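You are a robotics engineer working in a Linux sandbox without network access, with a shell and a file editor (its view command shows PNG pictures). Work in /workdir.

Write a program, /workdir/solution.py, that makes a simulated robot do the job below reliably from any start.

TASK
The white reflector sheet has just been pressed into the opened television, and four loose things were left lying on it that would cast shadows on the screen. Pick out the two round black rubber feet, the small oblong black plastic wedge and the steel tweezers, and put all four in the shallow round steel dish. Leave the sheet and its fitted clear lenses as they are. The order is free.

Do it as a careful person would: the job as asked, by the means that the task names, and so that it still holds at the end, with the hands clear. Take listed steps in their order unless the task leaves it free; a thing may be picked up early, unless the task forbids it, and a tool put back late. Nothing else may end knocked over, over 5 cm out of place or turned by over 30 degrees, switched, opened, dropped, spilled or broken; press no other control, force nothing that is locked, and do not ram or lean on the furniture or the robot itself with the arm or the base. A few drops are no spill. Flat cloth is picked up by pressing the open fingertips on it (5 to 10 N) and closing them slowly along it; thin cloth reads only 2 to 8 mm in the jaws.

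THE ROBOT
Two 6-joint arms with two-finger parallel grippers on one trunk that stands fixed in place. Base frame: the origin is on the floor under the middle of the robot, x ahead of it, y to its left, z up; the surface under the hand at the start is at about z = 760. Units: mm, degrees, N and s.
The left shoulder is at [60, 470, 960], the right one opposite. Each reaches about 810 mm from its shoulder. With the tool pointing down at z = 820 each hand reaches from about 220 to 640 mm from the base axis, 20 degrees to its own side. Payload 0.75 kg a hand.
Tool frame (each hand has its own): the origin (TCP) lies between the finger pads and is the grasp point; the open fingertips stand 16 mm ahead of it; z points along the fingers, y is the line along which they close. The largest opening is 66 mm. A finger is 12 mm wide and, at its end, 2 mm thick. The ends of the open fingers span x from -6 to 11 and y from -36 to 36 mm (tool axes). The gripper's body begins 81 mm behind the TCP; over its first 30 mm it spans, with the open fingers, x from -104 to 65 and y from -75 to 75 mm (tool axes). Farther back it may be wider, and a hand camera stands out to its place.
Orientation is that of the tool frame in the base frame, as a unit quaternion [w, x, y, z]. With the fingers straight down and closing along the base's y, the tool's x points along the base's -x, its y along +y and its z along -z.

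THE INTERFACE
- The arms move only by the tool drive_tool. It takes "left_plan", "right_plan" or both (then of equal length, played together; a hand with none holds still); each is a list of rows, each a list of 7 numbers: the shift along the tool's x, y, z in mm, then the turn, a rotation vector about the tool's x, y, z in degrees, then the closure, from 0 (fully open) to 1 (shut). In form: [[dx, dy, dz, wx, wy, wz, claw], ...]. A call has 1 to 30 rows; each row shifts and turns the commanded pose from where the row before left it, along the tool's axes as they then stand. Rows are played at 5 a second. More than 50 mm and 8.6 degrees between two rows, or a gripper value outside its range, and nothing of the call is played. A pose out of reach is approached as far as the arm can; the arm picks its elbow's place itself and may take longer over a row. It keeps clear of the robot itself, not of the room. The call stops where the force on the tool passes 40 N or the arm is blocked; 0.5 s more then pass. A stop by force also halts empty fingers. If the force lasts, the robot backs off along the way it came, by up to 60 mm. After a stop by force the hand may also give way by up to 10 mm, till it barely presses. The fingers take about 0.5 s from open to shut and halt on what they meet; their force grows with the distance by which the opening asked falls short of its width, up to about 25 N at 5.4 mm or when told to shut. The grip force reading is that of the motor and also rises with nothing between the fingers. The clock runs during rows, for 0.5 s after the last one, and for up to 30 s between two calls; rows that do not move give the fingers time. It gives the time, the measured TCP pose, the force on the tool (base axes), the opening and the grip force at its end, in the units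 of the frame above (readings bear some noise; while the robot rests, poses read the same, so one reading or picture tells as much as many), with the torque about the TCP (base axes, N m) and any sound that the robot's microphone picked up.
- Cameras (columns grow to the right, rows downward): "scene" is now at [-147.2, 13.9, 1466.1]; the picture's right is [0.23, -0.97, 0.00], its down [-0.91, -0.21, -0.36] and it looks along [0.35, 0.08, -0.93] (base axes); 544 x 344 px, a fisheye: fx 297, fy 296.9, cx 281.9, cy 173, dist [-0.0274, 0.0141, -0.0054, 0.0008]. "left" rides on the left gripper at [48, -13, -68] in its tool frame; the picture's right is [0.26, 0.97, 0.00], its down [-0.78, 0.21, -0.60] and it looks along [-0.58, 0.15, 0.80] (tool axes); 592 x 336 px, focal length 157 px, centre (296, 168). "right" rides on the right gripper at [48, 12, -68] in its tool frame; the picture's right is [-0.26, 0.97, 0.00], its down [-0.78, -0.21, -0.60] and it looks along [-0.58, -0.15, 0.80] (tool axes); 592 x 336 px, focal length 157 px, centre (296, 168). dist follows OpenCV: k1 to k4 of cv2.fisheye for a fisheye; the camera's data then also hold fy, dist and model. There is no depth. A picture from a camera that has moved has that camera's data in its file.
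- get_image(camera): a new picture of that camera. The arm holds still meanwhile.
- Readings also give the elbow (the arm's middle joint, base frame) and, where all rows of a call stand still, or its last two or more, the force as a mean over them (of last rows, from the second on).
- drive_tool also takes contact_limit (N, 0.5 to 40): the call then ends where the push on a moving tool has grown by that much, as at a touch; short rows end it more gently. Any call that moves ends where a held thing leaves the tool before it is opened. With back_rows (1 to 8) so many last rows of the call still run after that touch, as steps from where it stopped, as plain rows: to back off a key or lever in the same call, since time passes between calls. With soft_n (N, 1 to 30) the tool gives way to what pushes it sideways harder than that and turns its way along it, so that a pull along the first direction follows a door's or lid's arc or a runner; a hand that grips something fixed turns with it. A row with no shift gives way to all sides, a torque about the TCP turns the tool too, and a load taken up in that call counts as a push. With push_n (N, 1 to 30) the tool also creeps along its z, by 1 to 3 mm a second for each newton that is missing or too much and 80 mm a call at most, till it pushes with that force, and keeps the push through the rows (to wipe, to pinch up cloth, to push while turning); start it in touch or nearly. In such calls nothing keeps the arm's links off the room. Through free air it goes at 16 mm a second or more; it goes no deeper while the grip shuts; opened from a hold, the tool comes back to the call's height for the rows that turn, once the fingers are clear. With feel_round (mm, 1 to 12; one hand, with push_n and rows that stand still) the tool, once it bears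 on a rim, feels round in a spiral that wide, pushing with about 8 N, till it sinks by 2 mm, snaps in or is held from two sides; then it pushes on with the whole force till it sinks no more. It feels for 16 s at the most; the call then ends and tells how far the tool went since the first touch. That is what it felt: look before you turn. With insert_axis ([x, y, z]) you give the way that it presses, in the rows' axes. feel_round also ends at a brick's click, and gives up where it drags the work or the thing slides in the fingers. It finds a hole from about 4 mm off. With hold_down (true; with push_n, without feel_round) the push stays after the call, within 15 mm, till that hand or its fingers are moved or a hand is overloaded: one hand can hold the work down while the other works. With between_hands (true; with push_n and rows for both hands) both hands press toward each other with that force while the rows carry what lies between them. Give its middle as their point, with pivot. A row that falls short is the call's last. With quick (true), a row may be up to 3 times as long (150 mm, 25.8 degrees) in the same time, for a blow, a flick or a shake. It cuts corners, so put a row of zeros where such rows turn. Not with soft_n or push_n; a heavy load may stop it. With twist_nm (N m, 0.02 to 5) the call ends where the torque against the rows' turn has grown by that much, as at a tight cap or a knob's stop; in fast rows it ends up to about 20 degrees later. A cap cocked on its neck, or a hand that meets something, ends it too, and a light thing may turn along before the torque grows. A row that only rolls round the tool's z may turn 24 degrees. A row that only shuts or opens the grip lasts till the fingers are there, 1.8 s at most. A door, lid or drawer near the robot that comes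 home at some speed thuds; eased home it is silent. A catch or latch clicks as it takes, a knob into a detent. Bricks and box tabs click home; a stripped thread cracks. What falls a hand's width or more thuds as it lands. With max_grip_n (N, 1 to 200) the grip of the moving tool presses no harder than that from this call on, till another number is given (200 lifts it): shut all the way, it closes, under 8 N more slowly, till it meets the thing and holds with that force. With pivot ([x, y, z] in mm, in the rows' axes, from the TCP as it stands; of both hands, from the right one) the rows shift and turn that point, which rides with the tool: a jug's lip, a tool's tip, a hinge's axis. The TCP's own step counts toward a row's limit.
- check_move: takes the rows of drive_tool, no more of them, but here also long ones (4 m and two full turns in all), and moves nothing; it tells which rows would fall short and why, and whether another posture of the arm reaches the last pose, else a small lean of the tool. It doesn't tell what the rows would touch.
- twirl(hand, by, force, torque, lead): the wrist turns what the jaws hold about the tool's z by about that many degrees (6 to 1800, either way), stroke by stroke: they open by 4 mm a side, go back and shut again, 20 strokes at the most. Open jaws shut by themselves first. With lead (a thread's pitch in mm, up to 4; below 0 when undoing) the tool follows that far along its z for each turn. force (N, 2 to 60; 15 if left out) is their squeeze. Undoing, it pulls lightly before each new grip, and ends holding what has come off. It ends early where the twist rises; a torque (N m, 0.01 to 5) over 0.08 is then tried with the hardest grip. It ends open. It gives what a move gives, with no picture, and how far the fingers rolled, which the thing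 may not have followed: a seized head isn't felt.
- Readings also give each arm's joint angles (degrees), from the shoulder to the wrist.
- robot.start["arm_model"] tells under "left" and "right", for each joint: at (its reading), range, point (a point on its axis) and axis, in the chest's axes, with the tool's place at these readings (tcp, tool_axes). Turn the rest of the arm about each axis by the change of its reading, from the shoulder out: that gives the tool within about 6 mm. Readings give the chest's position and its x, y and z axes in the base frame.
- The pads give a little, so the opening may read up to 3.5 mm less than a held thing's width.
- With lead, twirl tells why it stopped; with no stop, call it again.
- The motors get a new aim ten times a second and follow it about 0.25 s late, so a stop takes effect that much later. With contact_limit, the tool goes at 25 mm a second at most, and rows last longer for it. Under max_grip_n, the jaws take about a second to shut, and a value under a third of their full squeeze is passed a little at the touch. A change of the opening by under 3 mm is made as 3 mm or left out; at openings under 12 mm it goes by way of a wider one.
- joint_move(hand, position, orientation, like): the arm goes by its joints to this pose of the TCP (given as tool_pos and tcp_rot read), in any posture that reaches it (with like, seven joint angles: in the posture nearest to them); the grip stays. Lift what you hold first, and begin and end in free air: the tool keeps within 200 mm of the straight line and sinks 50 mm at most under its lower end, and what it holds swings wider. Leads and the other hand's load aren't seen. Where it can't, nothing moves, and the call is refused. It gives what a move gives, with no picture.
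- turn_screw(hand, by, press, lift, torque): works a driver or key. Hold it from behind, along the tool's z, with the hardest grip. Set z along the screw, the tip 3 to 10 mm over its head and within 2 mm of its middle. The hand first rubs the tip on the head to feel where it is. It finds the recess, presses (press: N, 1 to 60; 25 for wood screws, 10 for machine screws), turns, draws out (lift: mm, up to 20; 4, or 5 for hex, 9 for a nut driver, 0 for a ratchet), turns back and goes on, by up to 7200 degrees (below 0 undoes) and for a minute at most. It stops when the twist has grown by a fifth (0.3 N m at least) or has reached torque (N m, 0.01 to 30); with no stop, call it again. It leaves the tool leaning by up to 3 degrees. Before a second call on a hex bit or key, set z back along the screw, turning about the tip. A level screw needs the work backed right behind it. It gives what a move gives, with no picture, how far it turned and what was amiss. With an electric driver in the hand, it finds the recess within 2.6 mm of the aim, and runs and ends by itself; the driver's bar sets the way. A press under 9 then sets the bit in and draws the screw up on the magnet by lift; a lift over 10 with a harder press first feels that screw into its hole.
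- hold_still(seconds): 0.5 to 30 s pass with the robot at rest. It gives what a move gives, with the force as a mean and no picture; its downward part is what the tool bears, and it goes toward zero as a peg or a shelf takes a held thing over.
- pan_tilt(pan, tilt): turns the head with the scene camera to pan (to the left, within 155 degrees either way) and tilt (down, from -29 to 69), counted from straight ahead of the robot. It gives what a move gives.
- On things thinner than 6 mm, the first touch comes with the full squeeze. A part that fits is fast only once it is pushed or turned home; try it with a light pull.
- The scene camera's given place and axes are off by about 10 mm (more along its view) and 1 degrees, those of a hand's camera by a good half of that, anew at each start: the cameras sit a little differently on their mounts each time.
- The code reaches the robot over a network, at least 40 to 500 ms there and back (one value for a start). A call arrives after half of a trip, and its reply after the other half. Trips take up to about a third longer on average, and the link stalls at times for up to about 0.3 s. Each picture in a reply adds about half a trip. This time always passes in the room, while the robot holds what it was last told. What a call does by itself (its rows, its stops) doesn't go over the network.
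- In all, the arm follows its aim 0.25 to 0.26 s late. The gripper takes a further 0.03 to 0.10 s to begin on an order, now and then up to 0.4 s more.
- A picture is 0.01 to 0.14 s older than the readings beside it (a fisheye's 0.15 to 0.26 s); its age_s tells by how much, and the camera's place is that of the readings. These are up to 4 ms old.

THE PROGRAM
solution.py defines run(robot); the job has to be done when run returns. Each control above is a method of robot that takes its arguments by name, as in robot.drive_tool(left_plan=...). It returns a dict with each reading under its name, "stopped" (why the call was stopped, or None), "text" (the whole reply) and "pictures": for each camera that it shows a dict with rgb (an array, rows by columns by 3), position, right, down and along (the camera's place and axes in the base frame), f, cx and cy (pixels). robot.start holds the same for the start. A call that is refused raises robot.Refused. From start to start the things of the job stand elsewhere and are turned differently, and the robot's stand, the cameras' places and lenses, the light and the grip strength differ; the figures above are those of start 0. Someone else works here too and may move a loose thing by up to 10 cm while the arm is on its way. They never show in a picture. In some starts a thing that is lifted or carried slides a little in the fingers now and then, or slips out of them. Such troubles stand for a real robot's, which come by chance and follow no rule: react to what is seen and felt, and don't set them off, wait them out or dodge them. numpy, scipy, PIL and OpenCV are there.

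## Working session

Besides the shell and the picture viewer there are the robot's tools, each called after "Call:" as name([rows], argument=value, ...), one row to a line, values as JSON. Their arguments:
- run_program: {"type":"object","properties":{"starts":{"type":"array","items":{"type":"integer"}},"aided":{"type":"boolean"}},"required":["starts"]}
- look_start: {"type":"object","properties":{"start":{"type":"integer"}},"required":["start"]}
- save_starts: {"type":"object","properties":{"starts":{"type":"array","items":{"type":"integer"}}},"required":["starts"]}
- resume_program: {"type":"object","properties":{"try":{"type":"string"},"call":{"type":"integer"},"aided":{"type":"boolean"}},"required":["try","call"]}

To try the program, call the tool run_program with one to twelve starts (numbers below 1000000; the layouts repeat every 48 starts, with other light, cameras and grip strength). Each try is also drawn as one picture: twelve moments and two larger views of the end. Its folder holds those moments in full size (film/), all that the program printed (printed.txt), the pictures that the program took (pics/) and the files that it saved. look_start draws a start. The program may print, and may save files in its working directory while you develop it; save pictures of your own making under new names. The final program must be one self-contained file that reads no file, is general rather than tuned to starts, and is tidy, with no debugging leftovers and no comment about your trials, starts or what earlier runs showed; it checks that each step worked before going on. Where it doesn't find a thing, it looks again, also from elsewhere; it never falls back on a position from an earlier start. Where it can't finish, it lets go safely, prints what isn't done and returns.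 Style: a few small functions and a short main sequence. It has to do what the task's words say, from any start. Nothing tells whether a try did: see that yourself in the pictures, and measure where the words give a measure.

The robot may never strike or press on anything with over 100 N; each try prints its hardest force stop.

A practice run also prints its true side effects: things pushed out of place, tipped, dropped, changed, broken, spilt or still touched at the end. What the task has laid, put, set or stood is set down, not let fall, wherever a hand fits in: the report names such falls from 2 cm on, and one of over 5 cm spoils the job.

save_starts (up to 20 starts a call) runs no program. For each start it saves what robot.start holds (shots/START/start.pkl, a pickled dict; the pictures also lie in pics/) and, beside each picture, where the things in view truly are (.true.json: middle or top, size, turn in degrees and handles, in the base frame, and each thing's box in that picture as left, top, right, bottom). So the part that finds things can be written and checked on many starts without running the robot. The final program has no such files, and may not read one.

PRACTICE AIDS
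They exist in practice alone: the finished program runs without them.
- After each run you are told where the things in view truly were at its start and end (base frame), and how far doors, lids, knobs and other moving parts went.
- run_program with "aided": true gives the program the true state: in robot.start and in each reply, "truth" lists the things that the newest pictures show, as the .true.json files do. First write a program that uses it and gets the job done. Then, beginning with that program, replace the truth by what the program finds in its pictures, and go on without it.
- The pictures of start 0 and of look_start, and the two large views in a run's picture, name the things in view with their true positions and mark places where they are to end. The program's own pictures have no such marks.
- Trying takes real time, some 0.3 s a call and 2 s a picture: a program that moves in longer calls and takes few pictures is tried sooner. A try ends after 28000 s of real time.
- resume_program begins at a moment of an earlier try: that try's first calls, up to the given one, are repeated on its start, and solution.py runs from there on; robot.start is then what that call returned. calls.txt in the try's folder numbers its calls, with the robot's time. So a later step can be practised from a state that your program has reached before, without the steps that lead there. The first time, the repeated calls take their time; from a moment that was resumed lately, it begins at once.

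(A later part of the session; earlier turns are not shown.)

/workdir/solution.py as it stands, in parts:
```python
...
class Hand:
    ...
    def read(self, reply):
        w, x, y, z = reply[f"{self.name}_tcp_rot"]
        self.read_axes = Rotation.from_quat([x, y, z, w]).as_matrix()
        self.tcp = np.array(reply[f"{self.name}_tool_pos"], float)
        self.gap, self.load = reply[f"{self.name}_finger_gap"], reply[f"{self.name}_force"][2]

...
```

```bash
cd /workdir && wc solution.py && cat solution.py | head -420
```

```text
  827  4880 40860 solution.py
"""Clear the four loose things off the television's reflector sheet into the steel dish.

The head camera finds the things and the dish; each hand then homes in with its own camera
and feels for the surface. What lies too far from the right hand, which alone reaches the
dish, is first moved over on the sheet by the left hand. Units: mm, degrees, N.
"""
from collections import namedtuple
from contextlib import suppress
from itertools import combinations, cycle, product

import cv2
import numpy as np
from scipy import ndimage
from scipy.optimize import least_squares
from scipy.spatial.transform import Rotation

TABLE_Z = 761                       # nominal heights; each hand measures its own
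SHEET_HEIGHT = 11                   # of its flat middle over the table
SHEET_Z = TABLE_Z + SHEET_HEIGHT
SLOPE_WIDTH, SLOPE_HEIGHT = 55, 37  # of the sheet's raised ends
DISH_FLOOR, DISH_RIM = (38.5, 3), (51, 24)  # radius and height over the table
HALF_HEIGHT = 3.5                   # of the things
BLACK_AREA = 310                    # of a foot or the wedge, from above
GRIP = np.array([1, 0, 12.5])       # where a thing's middle sits in the fingers (tool axes)
FINGERTIPS = np.array([[6, -33.5, 16], [6, 33.5, 16]])  # their corners toward the camera, when open
FULL_OPENING, EMPTY_GAP = 66, 0.4   # tweezers on edge are squeezed to little more than that
SHOULDERS = {"left": (60, 470, 960), "right": (60, -470, 960)}
PARKS = {"left": (300, 380, 990), "right": (330, -330, 990)}
WRIST, REACH = 212, 570             # grip to wrist, and wrist to shoulder at the most
EASY_LEAN, MOST_LEAN = 22, 45
TRAIL = 7                           # a sinking hand stays so far over its command
CARRY = 75                          # height over the sheet that clears the television's rim
WALL_ROOM = 45                      # from the sheet's edge outward, for a finger beside the television
BLACK_PLACES = [(0, -21), (19, 6), (-9, 16)]    # in the dish: ahead and to the left of its middle
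TWEEZERS_PLACE, TWEEZERS_SLOPE = (33, -4), 16   # one end on the floor, the other over the rim
ROUNDS = 20

# A stray thing lies on the table. Height is that of its ground over the flat sheet; wall is the
# heading across a wall or slope of the television that is within a finger's reach of it.
Thing = namedtuple("Thing", "kind xy heading tint stray height wall", defaults=(False, 0, None))
Dish = namedtuple("Dish", "xy floor view")
Grasp = namedtuple("Grasp", "xy heading lean")
SIZES = {"wedge": (34, 10), "foot": (20, 20), "tweezers": (125, 10)}


# ---------------------------------------------------------------- geometry

def unit(heading):
    return np.stack([np.cos(np.radians(heading)), np.sin(np.radians(heading))], -1)


def heading_of(vector):
    return np.degrees(np.arctan2(vector[1], vector[0]))


def wrapped(degrees, period=360):
    return (degrees + period / 2) % period - period / 2


def distance(a, b):
    return np.linalg.norm(np.subtract(a, b), axis=-1)


def turned(degrees):
    return Rotation.from_rotvec(degrees, degrees=True).as_matrix()


def tool_axes(heading, lean):
    """Fingers down, closing across `heading`, their tips leaning toward it by `lean`."""
    return turned([0, 0, heading]) @ turned([0, -lean, 0]) @ np.diag([-1.0, 1, -1])


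class View:
    """A picture together with the place and axes of its camera."""

    def __init__(self, picture, position=None, axes=None):
        self.picture = picture
        self.position = picture["position"] if position is None else position
        self.axes = np.c_[picture["right"], picture["down"], picture["along"]] if axes is None else axes
        self.focus = np.array([picture["f"], picture.get("fy", picture["f"])])
        self.middle = np.array([picture["cx"], picture["cy"]])

    def pixels(self, points):
        local = (points - self.position) @ self.axes
        flat = local[..., :2] / np.maximum(local[..., 2:], 1e-3)
        if self.picture.get("model") == "fisheye":
            radius = np.linalg.norm(flat, axis=-1, keepdims=True) + 1e-9
            angle = np.arctan(radius)
            flat *= angle / radius * np.polyval([*self.picture["dist"][::-1], 1], angle ** 2)
        return flat * self.focus + self.middle

    def on_plane(self, pixels, z):
        """Where the rays of a hand camera's pixels meet the level z."""
        rays = np.c_[(pixels - self.middle) / self.focus, np.ones(len(pixels))] @ self.axes.T
        return self.position[:2] + rays[:, :2] * (z - self.position[2]) / rays[:, 2:]

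    def from_above(self, centre, half, z, step=1):
        """The picture laid onto the level z (rows along x), and the xy of each of its pixels."""
        x, y = (np.arange(c - h, c + h + 0.5, step) for c, h in zip(centre, np.broadcast_to(half, 2)))
        grid = np.stack(np.meshgrid(x, y, [z], indexing="ij"), -1)[:, :, 0]
        source = (self.pixels(grid) - 0.5).astype(np.float32)
        image = cv2.remap(self.picture["rgb"], source, None, cv2.INTER_LINEAR)
        return image.astype(np.float32), grid[..., :2]


# ---------------------------------------------------------------- seeing

def disc(diameter):
    return cv2.getStructuringElement(cv2.MORPH_ELLIPSE, (diameter, diameter))


def contrast_to_sheet(image):
    """0 on the white sheet, more on what is darker or (as steel is) bluer; 1 off it and on the fingers."""
    logs = np.log(cv2.GaussianBlur(image, (0, 0), 0.8) + 4)
    warm = logs[..., :2].mean(-1)
    shade = warm - 1.5 * np.clip(logs[..., 2] - warm, -0.2, 0.2)
    dark = warm < np.percentile(warm, 90) - 0.85
    hidden = ndimage.binary_propagation(cv2.erode(np.uint8(dark), disc(31)), mask=dark, border_value=1)
    contrast = 1 - np.exp(-cv2.morphologyEx(shade, cv2.MORPH_BLACKHAT, disc(37)))
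    return np.where(ndimage.binary_dilation(hidden, iterations=2), 1, contrast)


def tints(image):
    """Red and blue against green, whatever the brightness."""
    logs = np.log(cv2.GaussianBlur(image, (0, 0), 1.5) + 6)
    return logs[..., ::2] - logs[..., 1:2]


def contrast_to_table(image, tint):
    """Near 0 on the coloured blanket and wood, near 1 on patches of the given grey."""
    likeness = 0.9 * np.exp(-(distance(tints(image), tint) / 0.12) ** 2) * cv2.erode(np.uint8(image.any(-1)), disc(7))
    return cv2.dilate(cv2.morphologyEx(likeness, cv2.MORPH_OPEN, disc(5)), disc(3))


def classify(points, peak):
    """The kind, middle and heading of the thing that a blob is, by its size and contrast; or None."""
    centre = points.mean(0)
    variances, directions = np.linalg.eigh(np.cov(points.T))
    (across, along), axis = np.sqrt(np.abs(variances)), directions[:, 1]
    if 24 < along < 42 and 1.5 < across < 6.5:
        reach = (points - centre) @ axis
        return "tweezers", centre + axis * (reach.max() + reach.min()) / 2, heading_of(axis)
    solidity = len(points) / (4 * np.pi * across * along + 1)   # the lenses are fainter and ragged
    if (solidity > 0.95 and peak > 0.48 or solidity > 0.75 and peak > 0.75) and across > 2.5 and 4.5 < along < 13:
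        return "foot" if along < 7.7 else "wedge", centre, heading_of(axis) if along > 1.5 * across else None


def pieces(mask):
    """The connected parts of a mask, each as the rows and columns of its pixels."""
    labels, _ = ndimage.label(mask)
    return list(ndimage.value_indices(labels, ignore_value=0).values())


def largest(mask):
    return max(pieces(mask), key=lambda part: len(part[0]))


def blobs(contrast, image, grid):
    """The things that stand out in a contrast map; each is cut out at half its own contrast.

    Of a blob that is no thing as a whole, the solid black part may be one that touches something else.
    """
    cores, tint, things = np.zeros(contrast.shape, bool), tints(image), []
    for part in pieces((contrast > 0.15) & (contrast < 1)):
        cores[part] = contrast[part] > np.clip(0.4 * np.percentile(contrast[part], 80), 0.15, 0.4)
    solid = cv2.dilate(cv2.morphologyEx(contrast * cores, cv2.MORPH_OPEN, disc(9)), disc(7)) > 0.63
    for whole in pieces(cores):
        for part in (whole, tuple(index[solid[whole]] for index in whole)):
            shape = len(part[0]) > 150 and classify(grid[part], np.percentile(contrast[part], 90))
            if shape:
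                things.append(Thing(*shape, np.median(tint[part], axis=0)))
                break
    return things


def things_near(view, xy, level, tint=None):
    """The things round a place: dark ones on the sheet or, given a tint, ones of that on the table."""
    image, grid = view.from_above(xy, 150, level + HALF_HEIGHT)
    return blobs(contrast_to_sheet(image) if tint is None else contrast_to_table(image, tint), image, grid)


def bare(view, xy, level):
    """Whether a place shows the white sheet or a lens, and nothing dark."""
    image, grid = view.from_above(xy, 150, level + HALF_HEIGHT)
    return np.percentile(contrast_to_sheet(image)[distance(grid, xy) < 7], 60) < 0.25


def edges_of(image):
    """Edges as complex numbers: of size 1 where sharp, at twice the angle of their slope."""
    logs = np.log(cv2.GaussianBlur(image, (0, 0), 1) + 15)
    slope = np.gradient(logs, axis=0) + 1j * np.gradient(logs, axis=1)
    edges = (slope ** 2).sum(-1)
    return edges / (np.abs(edges) + 0.03 ** 2)


def outline_votes(edges, half, outline):
    """For each pixel, how much of an outline round it lies on edges (0 to 1).

    outline(points) gives the points' distance from it and the direction across it, as complex numbers do.
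    """
    steps = np.arange(-half, half + 1)
    off, across = outline(steps[:, None] + 1j * steps)
    weight = np.exp(-off ** 2 / 2)
    kernel = weight / weight.sum() * np.exp(2j * np.angle(across))
    return cv2.filter2D(edges.real, -1, kernel.real) + cv2.filter2D(edges.imag, -1, kernel.imag)


def find_dish(view, near, within, table_levels, step=1):
    """The dish, by the circles of its floor and rim; or None."""
    best, dish = 0.38, None
    for z in table_levels:
        votes = 0
        for radius, height in (DISH_FLOOR, DISH_RIM):
            image, grid = view.from_above(near, within + 55, z + height, step)
            votes += outline_votes(edges_of(image), int(radius / step) + 3, lambda p: (abs(p) - radius / step, p)) / 2
        votes *= distance(grid, near) < within
        if votes.max() > best:
            best, dish = votes.max(), Dish(grid.reshape(-1, 2)[votes.argmax()], z + DISH_FLOOR[1], view)
    return dish


def black_things_in(dish):
    """How many they are, by the dark area on the dish's floor."""
    image, grid = dish.view.from_above(dish.xy, 40, dish.floor + HALF_HEIGHT)
    inside = distance(grid, dish.xy) < DISH_FLOOR[0] - 2.5
    logs, plane = np.log(image.mean(-1)[inside] + 5), np.c_[grid[inside], np.ones(inside.sum())]
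    over_gleam = logs - np.median(logs) - 0.3
    for _ in range(3):      # the steel gleams more on one side
        steel = over_gleam >= -0.3
        over_gleam = logs - plane @ np.linalg.lstsq(plane[steel], logs[steel], rcond=None)[0]
    return min(int(np.sum(over_gleam < -0.5) / BLACK_AREA + 0.4), 3)


def tweezers_in(dish):
    """Whether two long parallel edges run through the dish, as far apart as the tweezers' are, flat or on edge."""
    image, grid = dish.view.from_above(dish.xy, 90, dish.floor + 15)
    edges, inside = edges_of(image), distance(grid, dish.xy) < 30

    def votes(width, turn):
        return outline_votes(edges, 42, lambda p: (
            np.where(abs((p / turn).real) < 40, abs((p / turn).imag) - width / 2, 9), 1j * turn))[inside].max()

    return any(votes(width, np.exp(1j * angle)) > 0.67 for width in (10, 6) for angle in np.radians(range(0, 180, 3)))


def fingertip_corner(pictures, expected, inward):
    """The top corner of an open finger: of the shape round the expected pixel that is dark in all pictures."""
    (left, top), zoom = np.int32(expected) - [28, 36], 4
    grey = np.max([p["rgb"][top:top + 72, left:left + 56].mean(-1) for p in pictures], axis=0)
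    grey = cv2.resize(grey, None, fx=zoom, fy=zoom, interpolation=cv2.INTER_CUBIC)
    finger = np.transpose(largest(grey <= np.percentile(grey, [3, 85]).mean())[::-1])
    return (finger[np.argmax(finger @ [0.4 * inward, -1])] + 0.5) / zoom + [left, top]


def printed_dots(picture):
    """The pixels of the small dark dots that stand alone on the sheet."""
    grey = picture["rgb"].mean(-1).astype(np.float32)
    paper = cv2.morphologyEx(cv2.GaussianBlur(grey, (0, 0), 0.7), cv2.MORPH_CLOSE, np.ones((13, 13)))
    dark = np.where(paper > 0.55 * np.percentile(grey, 90), 1 - grey / np.maximum(paper, 1), 1)
    labels, _ = ndimage.label(ndimage.binary_dilation(dark > 0.17, iterations=2))
    weight = np.clip(dark - 0.05, 0, 1)
    small = [k for k, box in enumerate(ndimage.find_objects(labels), 1)
             if max(labels[box].shape) < 15 and dark[box].max() > 0.25]
    return np.reshape(ndimage.center_of_mass(weight, labels, small), (-1, 2))[:, ::-1] + 0.5


def fit_tilt(views, pivots):
    """How the hand truly stands turned from its readings, and the sheet's height; or None.

    Both are chosen so that the dots seen from several places fall onto the same spots.
    """
    dots = [printed_dots(view.picture) for view in views]

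    def spots(x):
        result = []
        for view, pivot, pixels, play in zip(views, pivots, dots, x[4:].reshape(-1, 6)):
            turn = turned(x[:3] + 0.3 * play[:3])
            moved = View(view.picture, pivot + turn @ (view.position - pivot) + 0.7 * play[3:], turn @ view.axes)
            result.append(moved.on_plane(pixels, SHEET_Z + x[3]))
        return result

    def pairs(x, within):
        xy = spots(x)
        return [(a, i, b, j) for a, b in combinations(range(len(views)), 2)
                for i, j in np.argwhere(distance(xy[a][:, None], xy[b]) < within)]

    def misfit(x, matched):
        xy = spots(x)
        gaps = [(xy[a][i] - xy[b][j]) * 400 / (120 + distance(xy[a][i], pivots[a][:2])) for a, i, b, j in matched]
        return np.r_[np.ravel(gaps), x[:3] / [6, 6, 3], x[3] / 8, x[4:]]

    def refined(x):
        for within in (5, 3, 1.5):
            x = least_squares(misfit, x, loss="soft_l1", args=(pairs(x, within),)).x
        return x

    guesses = [np.r_[guess, np.zeros(6 * len(views))]
               for guess in product(range(-10, 11, 2), range(-10, 11, 2), (-6, 0, 6), (-8, 0, 8))]
    guesses.sort(key=lambda guess: -len(pairs(guess, 3.5)))
    best = max(map(refined, guesses[:4]), key=lambda x: len(pairs(x, 1)))
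    return (best[:3], SHEET_Z + best[3]) if len(pairs(best, 1)) >= max(10, sum(map(len, dots)) / 2) else None


class Survey:
    """What the head camera shows: the things on the sheet, the free room there, and where the dish is."""

    def __init__(self, picture, shift):
        view = View(picture, picture["position"] + [*shift, 0])
        image, self.grid = view.from_above((450, 90), 350, SHEET_Z + HALF_HEIGHT)
        at_rim, _ = view.from_above((450, 90), 350, SHEET_Z + SLOPE_HEIGHT)
        contrast, sheet = contrast_to_sheet(image), np.zeros(image.shape[:2], bool)
        sheet[largest(contrast_to_sheet(at_rim) < 1)] = True
        inward = ndimage.distance_transform_edt(sheet, sampling=(0.85, 1))  # the long sides slope more widely
        self.to_edge = inward - ndimage.distance_transform_edt(~sheet)
        self.to_mark = ndimage.distance_transform_edt(contrast < 0.09)
        self.things = self.on_sheet(blobs(contrast, image, self.grid))
        self.spots = self.grid[::110, ::110][self.to_edge[::110, ::110] > 60]
        dish, beside = find_dish(view, (450, -280), 230, [TABLE_Z], step=2), self.grid[sheet].min(0) + [190, -130]
        self.dish_places = [dish.xy, beside] if dish else [beside]

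    def at(self, chart, xy):
        return ndimage.map_coordinates(chart, np.moveaxis([xy - self.grid[0, 0]], -1, 0), order=0, mode="nearest")[0]

    def on_sheet(self, things):
        return [thing for thing in things if self.at(self.to_edge, thing.xy) > 5]

    def grounded(self, thing):
        """The thing with its height and its wall."""
        to_edge = self.at(self.to_edge, thing.xy)
        across = self.at(self.to_edge, thing.xy + 20 * np.eye(2)) - self.at(self.to_edge, thing.xy - 20 * np.eye(2))
        height = -SHEET_HEIGHT if thing.stray else SLOPE_HEIGHT * max(1 - to_edge / SLOPE_WIDTH, 0)
        return thing._replace(height=height, wall=heading_of(across) if -60 < to_edge < SLOPE_WIDTH + 17 else None)

    def room(self, spots, heading, kind):
        """How far a thing laid at each spot, and the fingers, stay off the sheet's slopes and what is on it."""
        line = spots + np.linspace(-0.5, 0.5, 11)[:, None, None] * np.subtract(*SIZES[kind]) * unit(heading)
        along = np.minimum(self.at(self.to_edge, line) - SLOPE_WIDTH - 31, self.at(self.to_mark, line) - 20).min(0)
        return np.minimum(along, self.at(self.to_mark, spots) - 30)


# ---------------------------------------------------------------- one arm

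class Setback(Exception):
    """A step did not work; the robot looks anew and tries again."""


class Hand:
    """An arm whose soft joints and skewed readings are made good by feedback and by its camera."""

    def __init__(self, robot, name):
        self.robot, self.name, self.shoulder = robot, name, np.array(SHOULDERS[name])
        self.read(robot.start)
        self.aim, self.aim_axes, self.opening = self.tcp, self.read_axes, FULL_OPENING
        self.tilt, self.mount_error, self.sheet_z = np.zeros(3), np.zeros(3), SHEET_Z
        self.calibrated, self.detours = False, cycle([(0, 0), (-30, 40), (-60, 10), (-10, -30)])
        self.held, self.taken = None, None      # a thing and its grasp
        self.missed, self.parted = [], []       # grasps that failed; things where they left the hand

    def read(self, reply):
        w, x, y, z = reply[f"{self.name}_tcp_rot"]
        self.read_axes = Rotation.from_quat([x, y, z, w]).as_matrix()
        self.tcp = np.array(reply[f"{self.name}_tool_pos"], float)
        self.gap, self.load = reply[f"{self.name}_finger_gap"], reply[f"{self.name}_force"][2]

    def bearing(self, point):
        return heading_of(np.subtract(point[:2], self.shoulder[:2]))

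    def skew(self, point):
        """The turn from read to true axes; it swings round with the arm."""
        return turned(turned([0, 0, self.bearing(point)]) @ self.tilt)

    def locate(self, tool_point):
        return self.tcp + self.skew(self.tcp) @ self.read_axes @ tool_point

    def tips_z(self):
        return min(self.locate([x, 0, 16])[2] for x in (-6, 6))

    def lean_for(self, xy, heading):
        """The least lean at which the hand reaches xy on the sheet; both may be arrays."""
        needed = np.full(np.shape(xy)[:-1], 90.0)
        for lean in range(MOST_LEAN, -1, -1):
            out = distance(xy - WRIST * np.sin(np.radians(lean)) * unit(heading), self.shoulder[:2])
            up = SHEET_Z + WRIST * np.cos(np.radians(lean)) - self.shoulder[2]
            needed = np.where(np.hypot(out, up) <= REACH, lean, needed)
        return needed

    def most_lean(self, xy):
        """The lean up to which the wrist stays bent near the table; straightened, it would flip."""
        return min(0.077 * distance(xy, self.shoulder[:2]) - 8, MOST_LEAN)

    def over(self, xy):
        """The easiest pose over a place."""
        return Grasp(xy, self.bearing(xy), float(self.lean_for(xy, self.bearing(xy))))

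    def drive(self, tcp, axes, pace=40, rests=1, **options):
        """Take the commanded pose straight to this one."""
        turn = Rotation.from_matrix(self.aim_axes.T @ axes).as_rotvec(degrees=True)
        count = int(max(distance(tcp, self.aim) / pace, np.linalg.norm(turn) / 8)) + 1
        claw = 1 - self.opening / FULL_OPENING
        rows = [[*(tcp - self.aim) @ self.aim_axes @ turned(turn * k / count) / count, *turn / count, claw]
                for k in range(count)] + [[0] * 6 + [claw]] * rests
        reply = self.robot.drive_tool(**{f"{self.name}_plan": np.array(rows).tolist()}, **options)
        self.read(reply)
        stopped = reply["stopped"] or "out of reach" in reply["text"] and "out of reach"
        self.aim, self.aim_axes = (self.tcp, self.read_axes) if stopped else (tcp, axes)
        return stopped

    def swing_to(self, tcp, axes):
        """Go by the joints into the arm's usual posture: the way out for a wrist that has flipped."""
        x, y, z, w = Rotation.from_matrix(axes).as_quat().tolist()
        reply = self.robot.joint_move(hand=self.name, position=tcp.tolist(), orientation=[w, x, y, z],
                                      like=self.robot.start[f"{self.name}_joint angles"])
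        self.read(reply)
        self.aim, self.aim_axes = (self.tcp, self.read_axes) if reply["stopped"] else (tcp, axes)
        return reply["stopped"]

    def go(self, grasp, z, pace=40):
        """Move the grip through free air to the level z over a grasp."""
        axes = tool_axes(grasp.heading, grasp.lean)
        tcp = np.array([*grasp.xy, z]) - axes @ GRIP
```

View /workdir/dev/m_small.png

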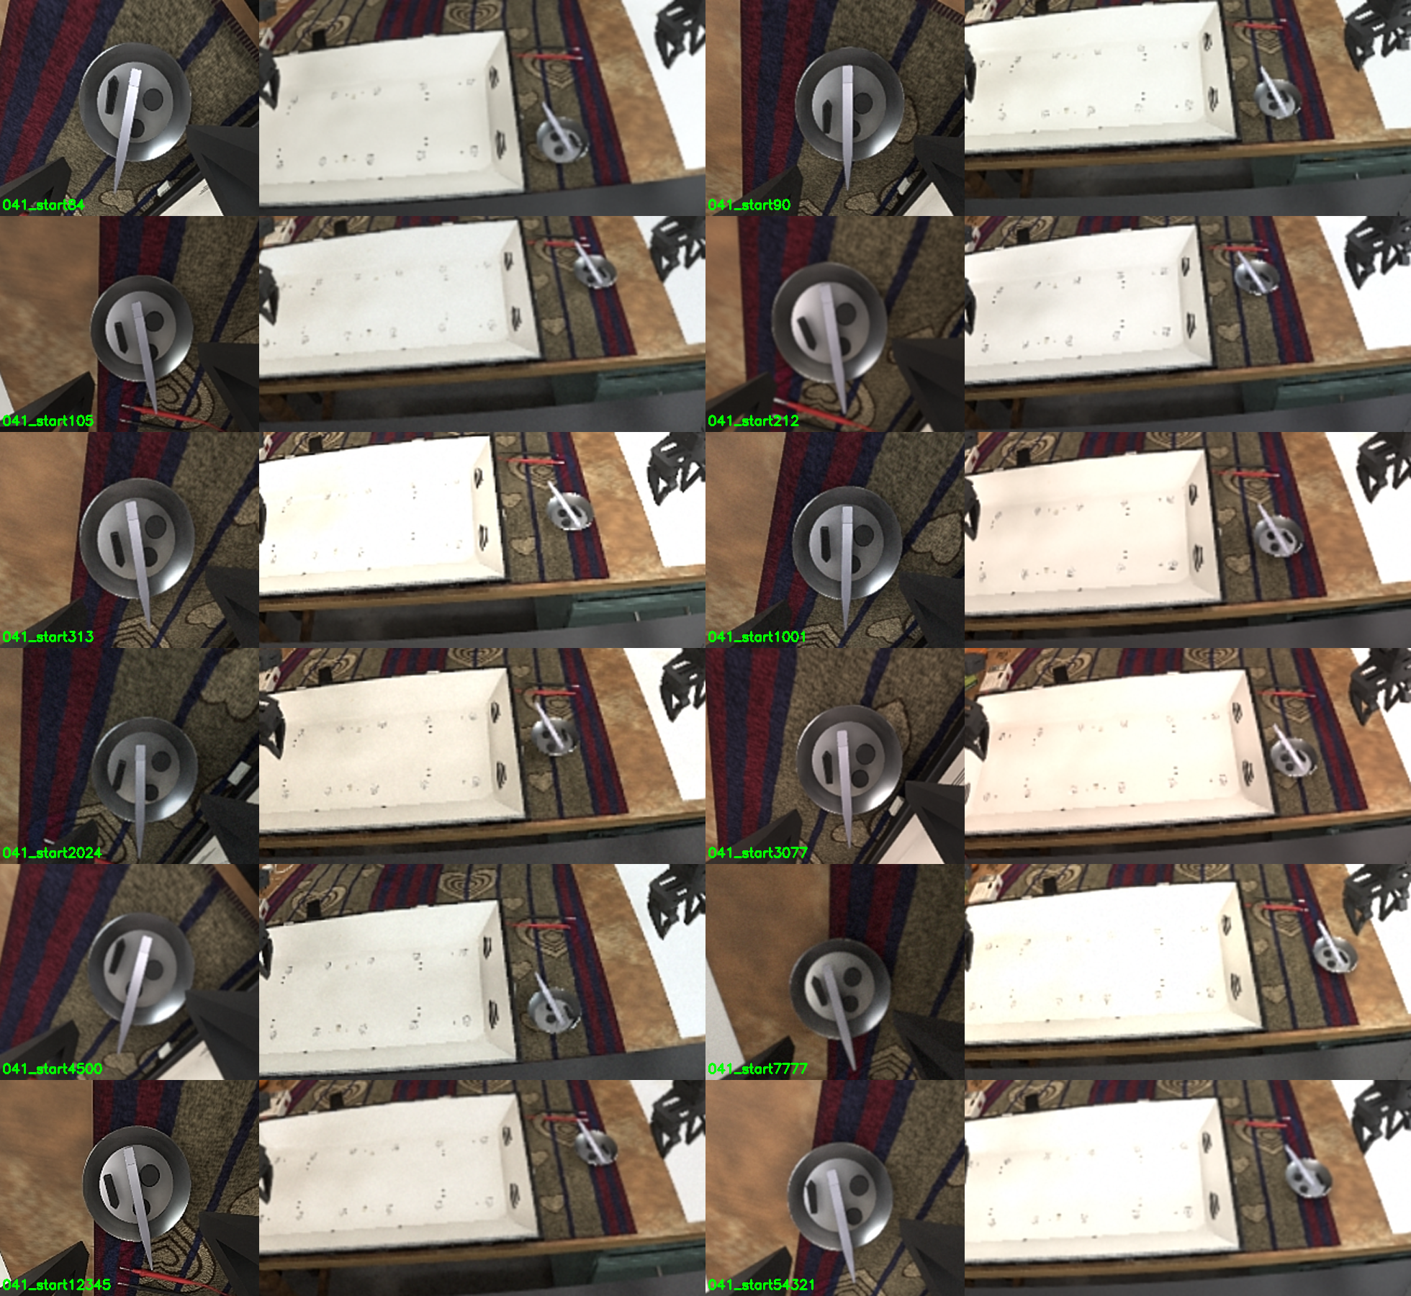

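```bash
cd /workdir && sed -n 420,830p solution.py
```

```text
        tcp = np.array([*grasp.xy, z]) - axes @ GRIP
        stopped = self.drive(tcp, self.skew(tcp).T @ axes, pace)
        if stopped == "out of reach":
            stopped = self.swing_to(tcp, self.skew(tcp).T @ axes)
        if stopped:
            raise Setback(f"the {self.name} arm stopped: {stopped}")

    def lower(self, grasp, level):
        """Step down till the fingertips are at a level or bear on something, steering over the grasp."""
        wanted = self.skew(self.tcp).T @ tool_axes(grasp.heading, grasp.lean)
        while self.tips_z() > level + 1:
            aside = np.clip(0.8 * (grasp.xy - self.locate(GRIP)[:2]), -12, 12)
            xy = np.clip(self.aim[:2] + aside, self.tcp[:2] - 30, self.tcp[:2] + 30)
            z = self.aim[2] - np.clip(0.6 * (self.tips_z() - level), 3, 25)
            turn = Rotation.from_matrix(wanted @ self.read_axes.T).as_rotvec(degrees=True)
            stopped = self.drive(np.array([*xy, z]), turned(np.clip(turn / 2, -4, 4)) @ self.aim_axes, rests=0)
            if stopped:
                raise Setback(f"the {self.name} arm stopped: {stopped}")
            if self.tcp[2] - self.aim[2] > TRAIL + (6 if self.tips_z() < level + 12 else 14):
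                return

    def touch(self, lowest):
        """Creep straight down to a light touch and take the load off again. False if none came."""
        before = (np.inf, 0)
        for _ in range(15):
            self.drive(self.aim, self.aim_axes, rests=5, push_n=2, insert_axis=(-self.aim_axes[2]).tolist())
            self.aim = np.array([*self.aim[:2], self.tcp[2] - TRAIL - 3])
            if self.tips_z() < lowest:
                break
            if before[0] - self.tcp[2] < 1 and self.load - before[1] < 1.5:
                self.drive(self.aim + [0, 0, 3], self.aim_axes, rests=0)
                return True
            before = (self.tcp[2], self.load)
        return False

    def rise(self, z):
        """Lift the fingertips to the level z. The shoulder leads, or the wrist would drag them inward."""
        if self.tips_z() < z - 5 and self.load > 0:
            swing = turned([*3.5 * unit(self.bearing(self.tcp) - 90), 0])
            self.drive(self.shoulder + swing @ (self.aim - self.shoulder), swing @ self.aim_axes, rests=0)
        for _ in range(4):
            if self.tips_z() < z - 5:
                self.drive(self.aim + [0, 0, z - self.tips_z()], self.aim_axes, pace=20)

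    def fingers(self, opening):
        self.opening = opening
        self.drive(self.aim, self.aim_axes, rests=3)

    def park(self):
        self.rise(self.sheet_z + CARRY - 10)
        self.opening = FULL_OPENING
        if distance(self.locate(GRIP), PARKS[self.name]) > 40:
            self.go(self.over(PARKS[self.name][:2]), PARKS[self.name][2])

    def look(self):
        return self.corrected(self.robot.get_image(camera=self.name)["pictures"][self.name], self.tcp, self.read_axes)

    def views_round(self, grasp):
        """Pictures from over a grasp and then, as long as more are asked for, from places round it."""
        for xy in (grasp.xy, *grasp.xy + 60 * unit(grasp.heading + np.array([180, 90, 0, -90]))):
            lean = self.lean_for(xy, grasp.heading)
            if lean <= MOST_LEAN:
                pose = Grasp(xy, grasp.heading, np.clip(grasp.lean, lean, MOST_LEAN))
                self.go(pose, self.sheet_z + CARRY + 15, pace=30)
                yield self.look()

    def corrected(self, picture, tcp, read_axes):
        given, skew = View(picture), self.skew(tcp)
        return View(picture, tcp + skew @ (given.position + read_axes @ self.mount_error - tcp), skew @ given.axes)

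    def calibrate(self, xy):
        """Look at the sheet round xy from several places; learn the camera's seat and the hand's skew."""
        xy = xy + next(self.detours)
        heading, shots = self.bearing(xy), []
        ahead, left = unit(heading), unit(heading + 90)
        for offset, height in ((-10 * ahead, 145), (-35 * ahead + 40 * left, 100), (-35 * ahead - 40 * left, 100),
                               (-75 * ahead, 100), (-20 * ahead, 70)):
            lean = min(self.lean_for(xy + offset + 15 * ahead, heading), MOST_LEAN)
            self.go(Grasp(xy + offset, heading, lean), SHEET_Z + height)
            shots.append((self.look().picture, self.tcp, self.read_axes))
        given, tips = View(shots[-1][0]), self.tcp + FINGERTIPS @ self.read_axes.T
        corners = [fingertip_corner([shot[0] for shot in shots], pixel, np.sign(given.middle[0] - pixel[0]))
                   for pixel in given.pixels(tips)]
        seat = least_squares(lambda error: (given.pixels(tips - self.read_axes @ error) - corners).ravel(), np.zeros(3))
        if np.abs(seat.fun).max() > 3 or np.linalg.norm(seat.x) > 25:
            raise Setback(f"the {self.name} camera does not show the fingertips")
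        self.mount_error, self.tilt = seat.x, np.zeros(3)
        fit = fit_tilt([self.corrected(*shot) for shot in shots], [shot[1] for shot in shots])
        if not fit:
            raise Setback(f"the {self.name} camera shows too little of the sheet")
        self.tilt, self.sheet_z, self.calibrated = turned([0, 0, -heading]) @ fit[0], fit[1], True
        return things_near(self.corrected(*shots[0]), xy, self.sheet_z)


# ---------------------------------------------------------------- planning

def held_behind(thing):
    """How far behind its middle a thing is held: the tweezers so that the fingers come down in the dish."""
    return 22 if thing.kind == "tweezers" and thing.wall is None else 0


def grasp_for(hand, thing, others=(), least_lean=0):
    """The grasp that needs least lean, keeps the fingers off the other things and has not failed before."""
    bearing, options = hand.bearing(thing.xy), []
    turns = [0, -20, 20, -40, 40, -60, 60] if thing.heading is None else [wrapped(thing.heading - bearing, 180)]
    if thing.wall is not None:      # close along the wall and lean off it, as far as the thing's length allows
        play, least_lean = (45 * thing.stray, 12 * thing.stray) if thing.kind == "tweezers" else (180, 25 * thing.stray)
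        turns = [np.clip(wrapped(thing.wall - bearing, 180), turns[0] - play, turns[0] + play)]
    for turn in turns:
        xy = thing.xy - held_behind(thing) * unit(bearing + turn)
        lean = float(hand.lean_for(xy, bearing + turn))
        fingers = xy + np.outer([-20, 20], unit(bearing + turn + 90))
        room = min([distance(fingers, other.xy).min() for other in others] + [25])
        grasp = Grasp(xy, bearing + turn, max(lean, min(least_lean, hand.most_lean(xy))))
        failures = sum(distance(xy, old.xy) < 20 and abs(grasp.heading - old.heading) < 30 for old in hand.missed)
        options.append((lean + 0.1 * abs(turn) - 4 * room + 15 * failures + 200 * (lean > MOST_LEAN), grasp))
    return min(options, key=lambda option: option[0])[1]


def relay_spot(left, right, thing, survey):
    """Where and how the left hand should lay a thing on the free, flat sheet for the right one, or None."""
    spots, options = survey.grid[::6, ::6].reshape(-1, 2), []
    direct, fetch = grasp_for(right, thing).lean, grasp_for(left, thing).lean
    if direct <= EASY_LEAN or thing.stray:
        return None
    for heading in range(-30, 61, 10):
        room = survey.room(spots, heading, thing.kind)
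        xy, cramped = spots[room > -8] - held_behind(thing) * unit(heading), np.maximum(-room[room > -8], 0)
        bearing = heading_of((xy - right.shoulder[:2]).T)
        exact, farther = (right.lean_for(xy + slack * unit(bearing), bearing if thing.heading is None else heading)
                          for slack in (0, 15))
        put, pick = left.lean_for(xy, heading), np.minimum(farther, exact + 30)
        lean = np.maximum(put, pick)
        cost = lean + 0.3 * (put + pick) + 3 * cramped + 0.02 * (distance(xy, thing.xy) + abs(heading + 20))
        options += [(cost[k], Grasp(xy[k], heading, put[k])) for k in np.flatnonzero(lean.clip(fetch) < direct - 5)]
    return min(options, key=lambda option: option[0], default=(0, None))[1]


def shift_between(listed, seen):
    """The shift that lays the most things of one list onto their like in the other."""
    def misfit(shift):
        return 0.05 * np.linalg.norm(shift) + sum(
            min([distance(a.xy + shift, b.xy) for b in seen if a.kind == b.kind] + [15]) for a in listed)

    shifts = [b.xy - a.xy for a in listed for b in seen if a.kind == b.kind and distance(a.xy, b.xy) < 70]
    return min(shifts, key=misfit, default=np.zeros(2))


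def place_in(dish, hand, count):
    """How to set the held thing down in a dish that holds so many black things, and at what level."""
    tweezers = hand.held.kind == "tweezers"
    (ahead, left), slope = (TWEEZERS_PLACE, TWEEZERS_SLOPE) if tweezers else (BLACK_PLACES[min(count, 2)], 0)
    heading = min(hand.bearing(dish.xy), 25)
    xy = dish.xy + (ahead - held_behind(hand.held)) * unit(heading) + left * unit(heading + 90)
    lean = max(min(hand.taken.lean + slope, hand.most_lean(xy)), hand.lean_for(xy, heading))
    return Grasp(xy, heading, lean), dish.floor + 45 * np.sin(np.radians(slope))


# ---------------------------------------------------------------- finding

def sight(hand, thing, within, views):
    """The thing, from the first view that shows its like near its place, and the others round it."""
    for view in views:
        seen = things_near(view, thing.xy, hand.sheet_z + thing.height, thing.tint if thing.stray else None)
        like = [other for other in seen
                if distance(other.xy, thing.xy) < within and (other.kind == "tweezers") == (thing.kind == "tweezers")]
        if like:
            found = min(like, key=lambda other: distance(other.xy, thing.xy) + 20 * (other.kind != thing.kind))
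            others = [other for other in seen if other is not found]
            return Thing(*found[:3], thing.tint if thing.stray else found.tint, *thing[4:]), others
    raise Setback(f"the {thing.kind} is not where it was")


def sight_dish(hand, view, near, within):
    return find_dish(view, near, within, hand.sheet_z - SHEET_HEIGHT + np.arange(-9, 10, 3))


def hover_over_dish(hand, places):
    """Look for the dish round these places, stay over it and return it."""
    for near in places:
        for view in hand.views_round(hand.over(near)):
            dish = sight_dish(hand, view, near, 140)
            if dish and distance(dish.xy, hand.locate(GRIP)[:2]) > 40:
                dish = sight_dish(hand, next(hand.views_round(hand.over(dish.xy)), view), dish.xy, 30)
            if dish:
                return dish
    raise Setback("the dish is not to be seen")


def search_table(hand, survey):
    """A thing that lies on the table near where it left the hand, in a list, if the fingers fit round it."""
    for thing in hand.parted:
        with suppress(Setback):
            found, _ = sight(hand, thing, 90, hand.views_round(hand.over(thing.xy)))
            if found.kind != "tweezers" or survey.at(survey.to_edge, found.xy) < -WALL_ROOM:
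                return [found]
    return []


def search_sheet(hand, survey):
    """Go over the part of the sheet that the hand reaches till its camera shows things there."""
    things = []
    for grasp in map(hand.over, survey.spots):
        if not things and grasp.lean <= EASY_LEAN:
            seen = things_near(next(hand.views_round(grasp)), grasp.xy, hand.sheet_z)
            things = [thing for thing in survey.on_sheet(seen) if distance(thing.xy, grasp.xy) < 115]
    hand.park()
    return things


# ---------------------------------------------------------------- handling

def check_hold(hand):
    widest = SIZES[hand.held.kind][1] if hand.held.wall is None else SIZES["wedge"][0]
    if not EMPTY_GAP < hand.gap < widest + 3:
        raise Setback(f"the {hand.name} hand does not hold the {hand.held.kind}")


def follow(hand, thing, grasp, views):
    """The thing and its grasp, corrected by pictures from close by."""
    seen, _ = sight(hand, thing, 18, views)
    heading = grasp.heading
    if thing.wall is None and None not in (thing.heading, seen.heading):
        heading += wrapped(seen.heading - heading, 180)
    return thing._replace(xy=seen.xy), Grasp(seen.xy - held_behind(thing) * unit(heading), heading, grasp.lean)


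def straddle(hand, thing, grasp):
    """Bring the fingertips down on either side of the thing, to a light touch."""
    for _ in range(4):
        level = hand.sheet_z + thing.height
        hand.lower(grasp, level + 18)
        above = hand.look()
        thing, grasp = follow(hand, thing, grasp, [above])
        hand.lower(grasp, level + 11)
        if not hand.touch(level - 20):
            raise Setback(f"nothing was felt beside the {thing.kind}")
        if thing.wall is None:
            hand.sheet_z = np.clip(hand.tips_z() - thing.height, SHEET_Z - 12, SHEET_Z + 12)
        below = hand.look()     # here it may merge with the fingers' shadows
        thing, grasp = follow(hand, thing, grasp, [below] if bare(below, thing.xy, level) else [below, above])
        ahead, aside = unit(grasp.heading + np.array([0, 90])) @ (grasp.xy - hand.locate(GRIP)[:2])
        if abs(ahead) < 0.2 * np.clip(SIZES[thing.kind][0], 25, 50) and abs(aside) < 6:
            return grasp
        hand.rise(level + 35)
    raise Setback(f"the fingers did not come round the {thing.kind}")


def pick(hand, thing, least_lean=0):
    """Home in on a thing, take it and lift it."""
    thing, others = sight(hand, thing, 45, hand.views_round(grasp_for(hand, thing, least_lean=least_lean)))
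    grasp, width = grasp_for(hand, thing, others, least_lean), SIZES[thing.kind][1]
    if grasp.lean > MOST_LEAN:
        raise Setback(f"the {thing.kind} lies out of the {hand.name} hand's reach")
    uneven = thing.wall is not None or bool(hand.missed)
    hand.missed.append(grasp)
    hand.go(grasp, hand.sheet_z + 60 + max(thing.height, 0))
    with suppress(Setback):
        thing, grasp = follow(hand, thing, grasp, [hand.look()])
    hand.opening = width + 22 if thing.wall is None else 48
    hand.held, hand.taken = thing, straddle(hand, thing, grasp)
    while uneven and hand.opening > width + 14:     # a finger on a slope or a lens can sink as it closes
        hand.fingers(hand.opening - 14)
        hand.touch(hand.tips_z() - 15)
    hand.fingers(0)
    check_hold(hand)
    hand.rise(hand.sheet_z + CARRY)
    check_hold(hand)
    hand.missed.clear()


def set_down(hand, grasp, level):
    """Lower the held thing till it rests at about that level."""
    hand.lower(grasp, level + 12)
    felt = hand.touch(level - 15)
    check_hold(hand)
    if not felt or hand.tips_z() > level + 18:
        raise Setback(f"the {hand.held.kind} did not come to rest where it should")


def let_go(hand):
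    hand.parted.append(hand.held._replace(xy=hand.locate(GRIP)[:2], stray=True, height=-SHEET_HEIGHT))
    hand.fingers(hand.gap + 10)
    hand.held = None
    hand.rise(hand.sheet_z + CARRY)


def lay_down(hand, grasp, level):
    hand.go(grasp, hand.sheet_z + CARRY, pace=30)
    check_hold(hand)
    if hand.held.kind == "tweezers":    # their points would pierce the sheet if pressed on it
        hand.lower(grasp._replace(lean=grasp.lean + 2), level + 9)
    else:
        set_down(hand, grasp, level)
    let_go(hand)


def clear(hand):
    """Empty the hand safely and park it: what it still holds goes back to where it was taken."""
    if hand.held:
        level = hand.sheet_z + hand.held.height
        if hand.gap > EMPTY_GAP and distance(hand.locate(GRIP), [*hand.taken.xy, level]) > 25:
            hand.rise(hand.sheet_z + CARRY)
            lay_down(hand, hand.taken, level)
        else:
            let_go(hand)
    hand.park()


def put_in_dish(hand, dish, count):
    """Carry the held thing to the dish, look again from just over its rim, and set the thing down."""
    for _ in range(3):
        grasp, _ = place_in(dish, hand, count)
        hand.go(grasp, hand.sheet_z + CARRY, pace=30)
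        check_hold(hand)
        hand.lower(grasp, dish.floor + 42)
        seen = sight_dish(hand, hand.look(), dish.xy, 20)
        if seen:
            set_down(hand, *place_in(seen, hand, count))
            return let_go(hand)
        hand.rise(hand.sheet_z + CARRY)
        dish = hover_over_dish(hand, [dish.xy])
    raise Setback(f"the {hand.held.kind} did not come down in the dish")


# ---------------------------------------------------------------- the job

class Job:
    """Each round looks at the sheet and into the dish anew, and moves one thing on."""

    def __init__(self, robot):
        self.robot, self.left, self.right = robot, Hand(robot, "left"), Hand(robot, "right")
        self.shift, self.tried = np.zeros(2), []
        self.dish, self.black_in, self.tweezers_in = None, 0, False
        robot.pan_tilt(pan=-5, tilt=55)

    def clear_hands(self):
        clear(self.left)
        clear(self.right)

    def survey(self):
        self.clear_hands()
        survey = Survey(self.robot.get_image(camera="scene")["pictures"]["scene"], self.shift)
        if not self.right.calibrated:
            places = [thing.xy for thing in survey.things] or survey.spots
            seen = self.right.calibrate(min(places, key=lambda xy: distance(xy, self.right.shoulder[:2])))
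            self.shift = shift_between(survey.things, seen)
            return self.survey()
        return survey

    def check_dish(self, survey):
        self.dish = hover_over_dish(self.right, ([self.dish.xy] if self.dish else []) + survey.dish_places)
        self.tweezers_in = tweezers_in(self.dish)
        self.black_in = max(black_things_in(self.dish), self.black_in if self.tweezers_in else 0)

    def next_thing(self, survey):
        """The nearest thing still to be moved, the tweezers last; or None. Missing ones are searched for."""
        things = survey.things
        if len(things) + self.black_in + self.tweezers_in >= 4:
            self.right.parted.clear()
        else:
            things = things + search_table(self.right, survey)
            things = things or search_sheet(self.right, survey) or search_sheet(self.left, survey)

        def order(thing):
            attempts = sum(distance(thing.xy, xy) < 15 for xy in self.tried)
            return attempts // 3, thing.kind == "tweezers", distance(thing.xy, self.right.shoulder[:2])

        return min(map(survey.grounded, things), key=order, default=None)

    def move(self, thing, survey):
        self.tried.append(thing.xy)
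        spot = relay_spot(self.left, self.right, thing, survey)
        if spot:
            self.right.park()
            if not self.left.calibrated:
                self.left.calibrate(thing.xy)
            pick(self.left, thing, spot.lean)
            lay_down(self.left, spot._replace(lean=max(spot.lean, self.left.taken.lean)), self.left.sheet_z)
        else:
            pick(self.right, thing)
            put_in_dish(self.right, self.dish, self.black_in)

    def finish(self):
        try:
            self.clear_hands()
        except (Setback, self.robot.Refused) as trouble:
            print("The hands are not clear:", trouble)
        if self.black_in >= 3 and self.tweezers_in:
            print("All four things lie in the dish.")
        else:
            print(f"Not done: the dish shows {self.black_in} of the 3 black things, and",
                  "the tweezers." if self.tweezers_in else "no tweezers.")


def run(robot):
    job = Job(robot)
    for _ in range(ROUNDS):
        try:
            survey = job.survey()
            job.check_dish(survey)
            thing = job.next_thing(survey)
            if not thing:
                break
            job.move(thing, survey)
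        except (Setback, robot.Refused) as trouble:
            print("Trying again:", trouble)
    job.finish()
```

```bash
cd /workdir && cat dev/pq.py; for s in 84 105 313 7777; do echo "=== $s"; ls runs/041_start$s; cat runs/041_start$s/printed.txt; ls runs/041_start$s/pics/*.png | xargs -n1 basename | tr '\n' ' '; echo; done; head -c 1500 runs/041_start84/calls.txt
```

```text
import sys,cv2,numpy as np,glob
# pq.py cols scale run n n n ...
cols,sc,run=int(sys.argv[1]),float(sys.argv[2]),sys.argv[3];ims=[]
for n in sys.argv[4:]:
    if 'start' in n: run=n;continue
    f=glob.glob(f'runs/{run}/pics/{int(n):03d}_*.png')[0];p=cv2.imread(f)
    p=cv2.resize(p[95:225,220:393] if 'scene' in f else p[0:255,126:466],(340,255),interpolation=cv2.INTER_CUBIC)
    cv2.putText(p,run[-2:]+':'+f.split('/')[-1][:-4],(3,250),0,.5,(0,220,0),2);ims.append(cv2.resize(p,None,fx=sc,fy=sc))
while len(ims)%cols: ims.append(0*ims[0])
cv2.imwrite('dev/m.png',np.vstack([np.hstack(ims[i:i+cols]) for i in range(0,len(ims),cols)]))
=== 84
calls.txt
film
film.png
pics
printed.txt
solution.py
Trying again: the right hand does not hold the tweezers
All four things lie in the dish.
000_left.png 000_right.png 000_scene.png 005_scene.png 007_right.png 010_right.png 012_right.png 014_right.png 017_right.png 020_scene.png 022_right.png 025_right.png 027_right.png 033_right.png 039_right.png 050_right.png 066_scene.png 068_right.png 072_left.png 074_left.png 077_left.png 079_left.png 082_left.png 084_left.png 087_left.png 092_left.png 100_left.png 120_scene.png 122_right.png 124_right.png 127_right.png 132_right.png 139_right.png 150_right.png 164_scene.png 166_right.png 169_left.png 172_left.png 177_left.png 185_left.png 205_scene.png 207_right.png 209_right.png 211_right.png 217_right.png 224_right.png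 234_right.png 248_scene.png 250_right.png 253_left.png 255_left.png 262_left.png 269_left.png 284_scene.png 286_right.png 288_right.png 290_right.png 295_right.png 301_right.png 309_scene.png 311_right.png 313_right.png 315_right.png 321_right.png 327_right.png 340_right.png 354_scene.png 356_right.png 
=== 105
calls.txt
film
film.png
pics
printed.txt
solution.py
Trying again: the left hand does not hold the tweezers
All four things lie in the dish.
000_left.png 000_right.png 000_scene.png 005_scene.png 007_right.png 009_right.png 012_right.png 014_right.png 016_right.png 019_scene.png 021_right.png 025_left.png 027_left.png 030_left.png 032_left.png 034_left.png 037_left.png 039_left.png 046_left.png 053_left.png 074_scene.png 076_right.png 079_right.png 081_right.png 087_right.png 093_right.png 104_right.png 119_scene.png 121_right.png 125_left.png 127_left.png 132_left.png 141_left.png 160_scene.png 162_right.png 164_right.png 166_right.png 170_right.png 176_right.png 186_right.png 201_scene.png 203_right.png 206_left.png 209_left.png 214_left.png 221_left.png 240_scene.png 242_right.png 244_right.png 246_right.png 251_right.png 259_right.png 270_right.png 285_scene.png 287_right.png 290_left.png 292_left.png 296_left.png 304_left.png 310_scene.png 312_right.png 315_left.png 317_left.png 323_left.png 330_left.png 349_scene.png 351_right.png 353_right.png 355_right.png 360_right.png 366_right.png 376_right.png 388_scene.png 390_right.png 
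=== 313
calls.txt
film
film.png
pics
printed.txt
solution.py
Trying again: the wedge is not where it was
Trying again: the foot is not where it was
All four things lie in the dish.
000_left.png 000_right.png 000_scene.png 005_scene.png 007_right.png 010_right.png 012_right.png 014_right.png 016_right.png 019_scene.png 021_right.png 025_left.png 027_left.png 030_left.png 032_left.png 034_left.png 037_left.png 039_left.png 044_left.png 052_left.png 073_scene.png 075_right.png 078_right.png 080_right.png 084_right.png 089_scene.png 091_right.png 094_right.png 096_right.png 102_right.png 108_right.png 124_right.png 137_scene.png 139_right.png 143_left.png 145_left.png 149_left.png 157_left.png 177_scene.png 179_right.png 181_right.png 183_right.png 188_right.png 195_right.png 211_right.png 219_right.png 223_scene.png 225_right.png 227_right.png 229_right.png 234_right.png 242_right.png 250_right.png 256_right.png 272_right.png 286_scene.png 288_right.png 291_left.png 293_left.png 298_left.png 306_left.png 325_scene.png 327_right.png 329_right.png 331_right.png 336_right.png 341_right.png 351_right.png 365_scene.png 367_right.png 370_left.png 372_left.png 377_left.png 384_left.png 398_scene.png 400_right.png 402_right.png 404_right.png 409_right.png 415_right.png 426_right.png 438_scene.png 440_right.png 
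=== 7777
calls.txt
film
film.png
pics
printed.txt
solution.py
Trying again: the right arm stopped: stopped in row 6 (right hand): the held thing left the tool; the commanded pose is now the measured one
All four things lie in the dish.
000_left.png 000_right.png 000_scene.png 005_scene.png 007_right.png 009_right.png 012_right.png 014_right.png 016_right.png 019_scene.png 021_right.png 024_right.png 026_right.png 030_right.png 039_right.png 052_right.png 067_scene.png 069_right.png 072_right.png 074_right.png 077_right.png 084_right.png 095_right.png 111_scene.png 113_right.png 116_right.png 118_right.png 123_right.png 130_right.png 141_right.png 156_scene.png 158_right.png 161_left.png 164_left.png 166_left.png 168_left.png 170_left.png 172_left.png 175_left.png 180_left.png 188_left.png 202_scene.png 204_right.png 206_right.png 208_right.png 214_right.png 221_right.png 229_scene.png 231_right.png 233_right.png 235_right.png 240_right.png 247_right.png 266_right.png 278_scene.png 280_right.png 
1 1.3 s pan_tilt
2 3.2 s drive_tool
3 5.9 s drive_tool
4 6.4 s get_image
5 10.3 s drive_tool
6 10.7 s get_image
7 12.4 s drive_tool
8 12.8 s get_image
9 14.6 s drive_tool
10 15.0 s get_image
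11 16.7 s drive_tool
12 17.1 s get_image
13 18.9 s drive_tool
14 19.3 s get_image
15 24.5 s drive_tool
16 25.0 s get_image
17 28.5 s drive_tool
18 28.9 s get_image
19 32.9 s drive_tool
20 33.5 s get_image
21 35.1 s drive_tool
22 35.5 s get_image
23 37.4 s drive_tool
24 38.6 s drive_tool
25 39.7 s drive_tool
26 40.9 s drive_tool
27 41.3 s get_image
28 42.7 s drive_tool
29 44.9 s drive_tool
30 47.0 s drive_tool
31 48.2 s drive_tool
32 48.6 s get_image
33 51.0 s drive_tool
34 52.1 s drive_tool
35 54.0 s drive_tool
36 56.9 s drive_tool
37 58.0 s drive_tool
38 59.2 s drive_tool
39 60.3 s drive_tool
40 61.4 s drive_tool
41 61.9 s get_image
42 63.4 s drive_tool
43 64.5 s drive_tool
44 65.6 s drive_tool
45 67.9 s drive_tool
46 70.1 s drive_tool
47 72.3 s drive_tool
48 73.5 s drive_tool
49 75.3 s drive_tool
50 76.5 s drive_tool
51 78.4 s drive_tool
52 80.8 s drive_tool
53 81.2 s get_image
54 84.6 s drive_tool
55 85.1 s get_image
56 88.8 s drive_tool
57 91.5 s drive_tool
58 92.0 s get_image
59 93.8 s drive_tool
60 94.2 s get_image
61 96.0 s drive_tool
62 96.4 s get_image
63 98.2 s drive_tool
64 98.6 s get_image
65 100.4 s drive_tool
66 100.8 s get_image
67 104.2 s drive_tool
68 104.6 s get_image
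69 106.3 s drive_tool
70 106.8 s get_image
71 108.2 s drive_tool
72 109.3 s drive_tool
73 110.5 s drive_
```

```bash
cd /workdir && python dev/pq.py 5 1 041_start84 284 295 301 309 313 041_start105 285 296 304 310 315 041_start7777 202 214 221 229 233 041_start313 73 80 84 89 94 211 219 223 227 234 && cp dev/m.png dev/m_retry.png; cmp solution.py runs/041_start84/solution.py && echo same; python - <<'E'
import ast
src=open('/workdir/solution.py').read()
ast.parse(src)
print('open(' in src, 'truth' in src, 'imwrite' in src, max(map(len,src.splitlines())))
E
sed -n '300,314p' runs/041_start84/calls.txt; echo; sed -n '303,315p' runs/041_start105/calls.txt; echo; sed -n '220,233p' runs/041_start7777/calls.txt
```

```text
same
False False False 120
300 462.8 s drive_tool
301 463.9 s drive_tool
302 464.4 s get_image
303 465.8 s drive_tool
304 467.0 s drive_tool
305 469.1 s drive_tool
306 471.2 s drive_tool
307 473.4 s drive_tool
308 475.5 s drive_tool
309 477.6 s drive_tool
310 478.8 s drive_tool
311 480.7 s drive_tool
312 481.9 s drive_tool
313 483.6 s drive_tool
314 486.2 s drive_tool

303 385.6 s drive_tool
304 386.5 s drive_tool
305 387.3 s drive_tool
306 388.1 s drive_tool
307 389.0 s drive_tool
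308 391.0 s drive_tool
309 392.9 s drive_tool
310 394.1 s drive_tool
311 396.9 s drive_tool
312 397.1 s get_image
313 400.4 s drive_tool
314 400.5 s get_image
315 404.6 s drive_tool

220 273.7 s drive_tool
221 275.4 s drive_tool
222 277.2 s drive_tool
223 279.1 s drive_tool
224 279.9 s drive_tool
225 281.6 s drive_tool
226 282.4 s drive_tool
227 284.1 s drive_tool
228 286.9 s drive_tool
229 287.8 s drive_tool
230 288.8 s drive_tool
231 289.7 s drive_tool
232 290.5 s drive_tool
233 291.4 s drive_tool
```

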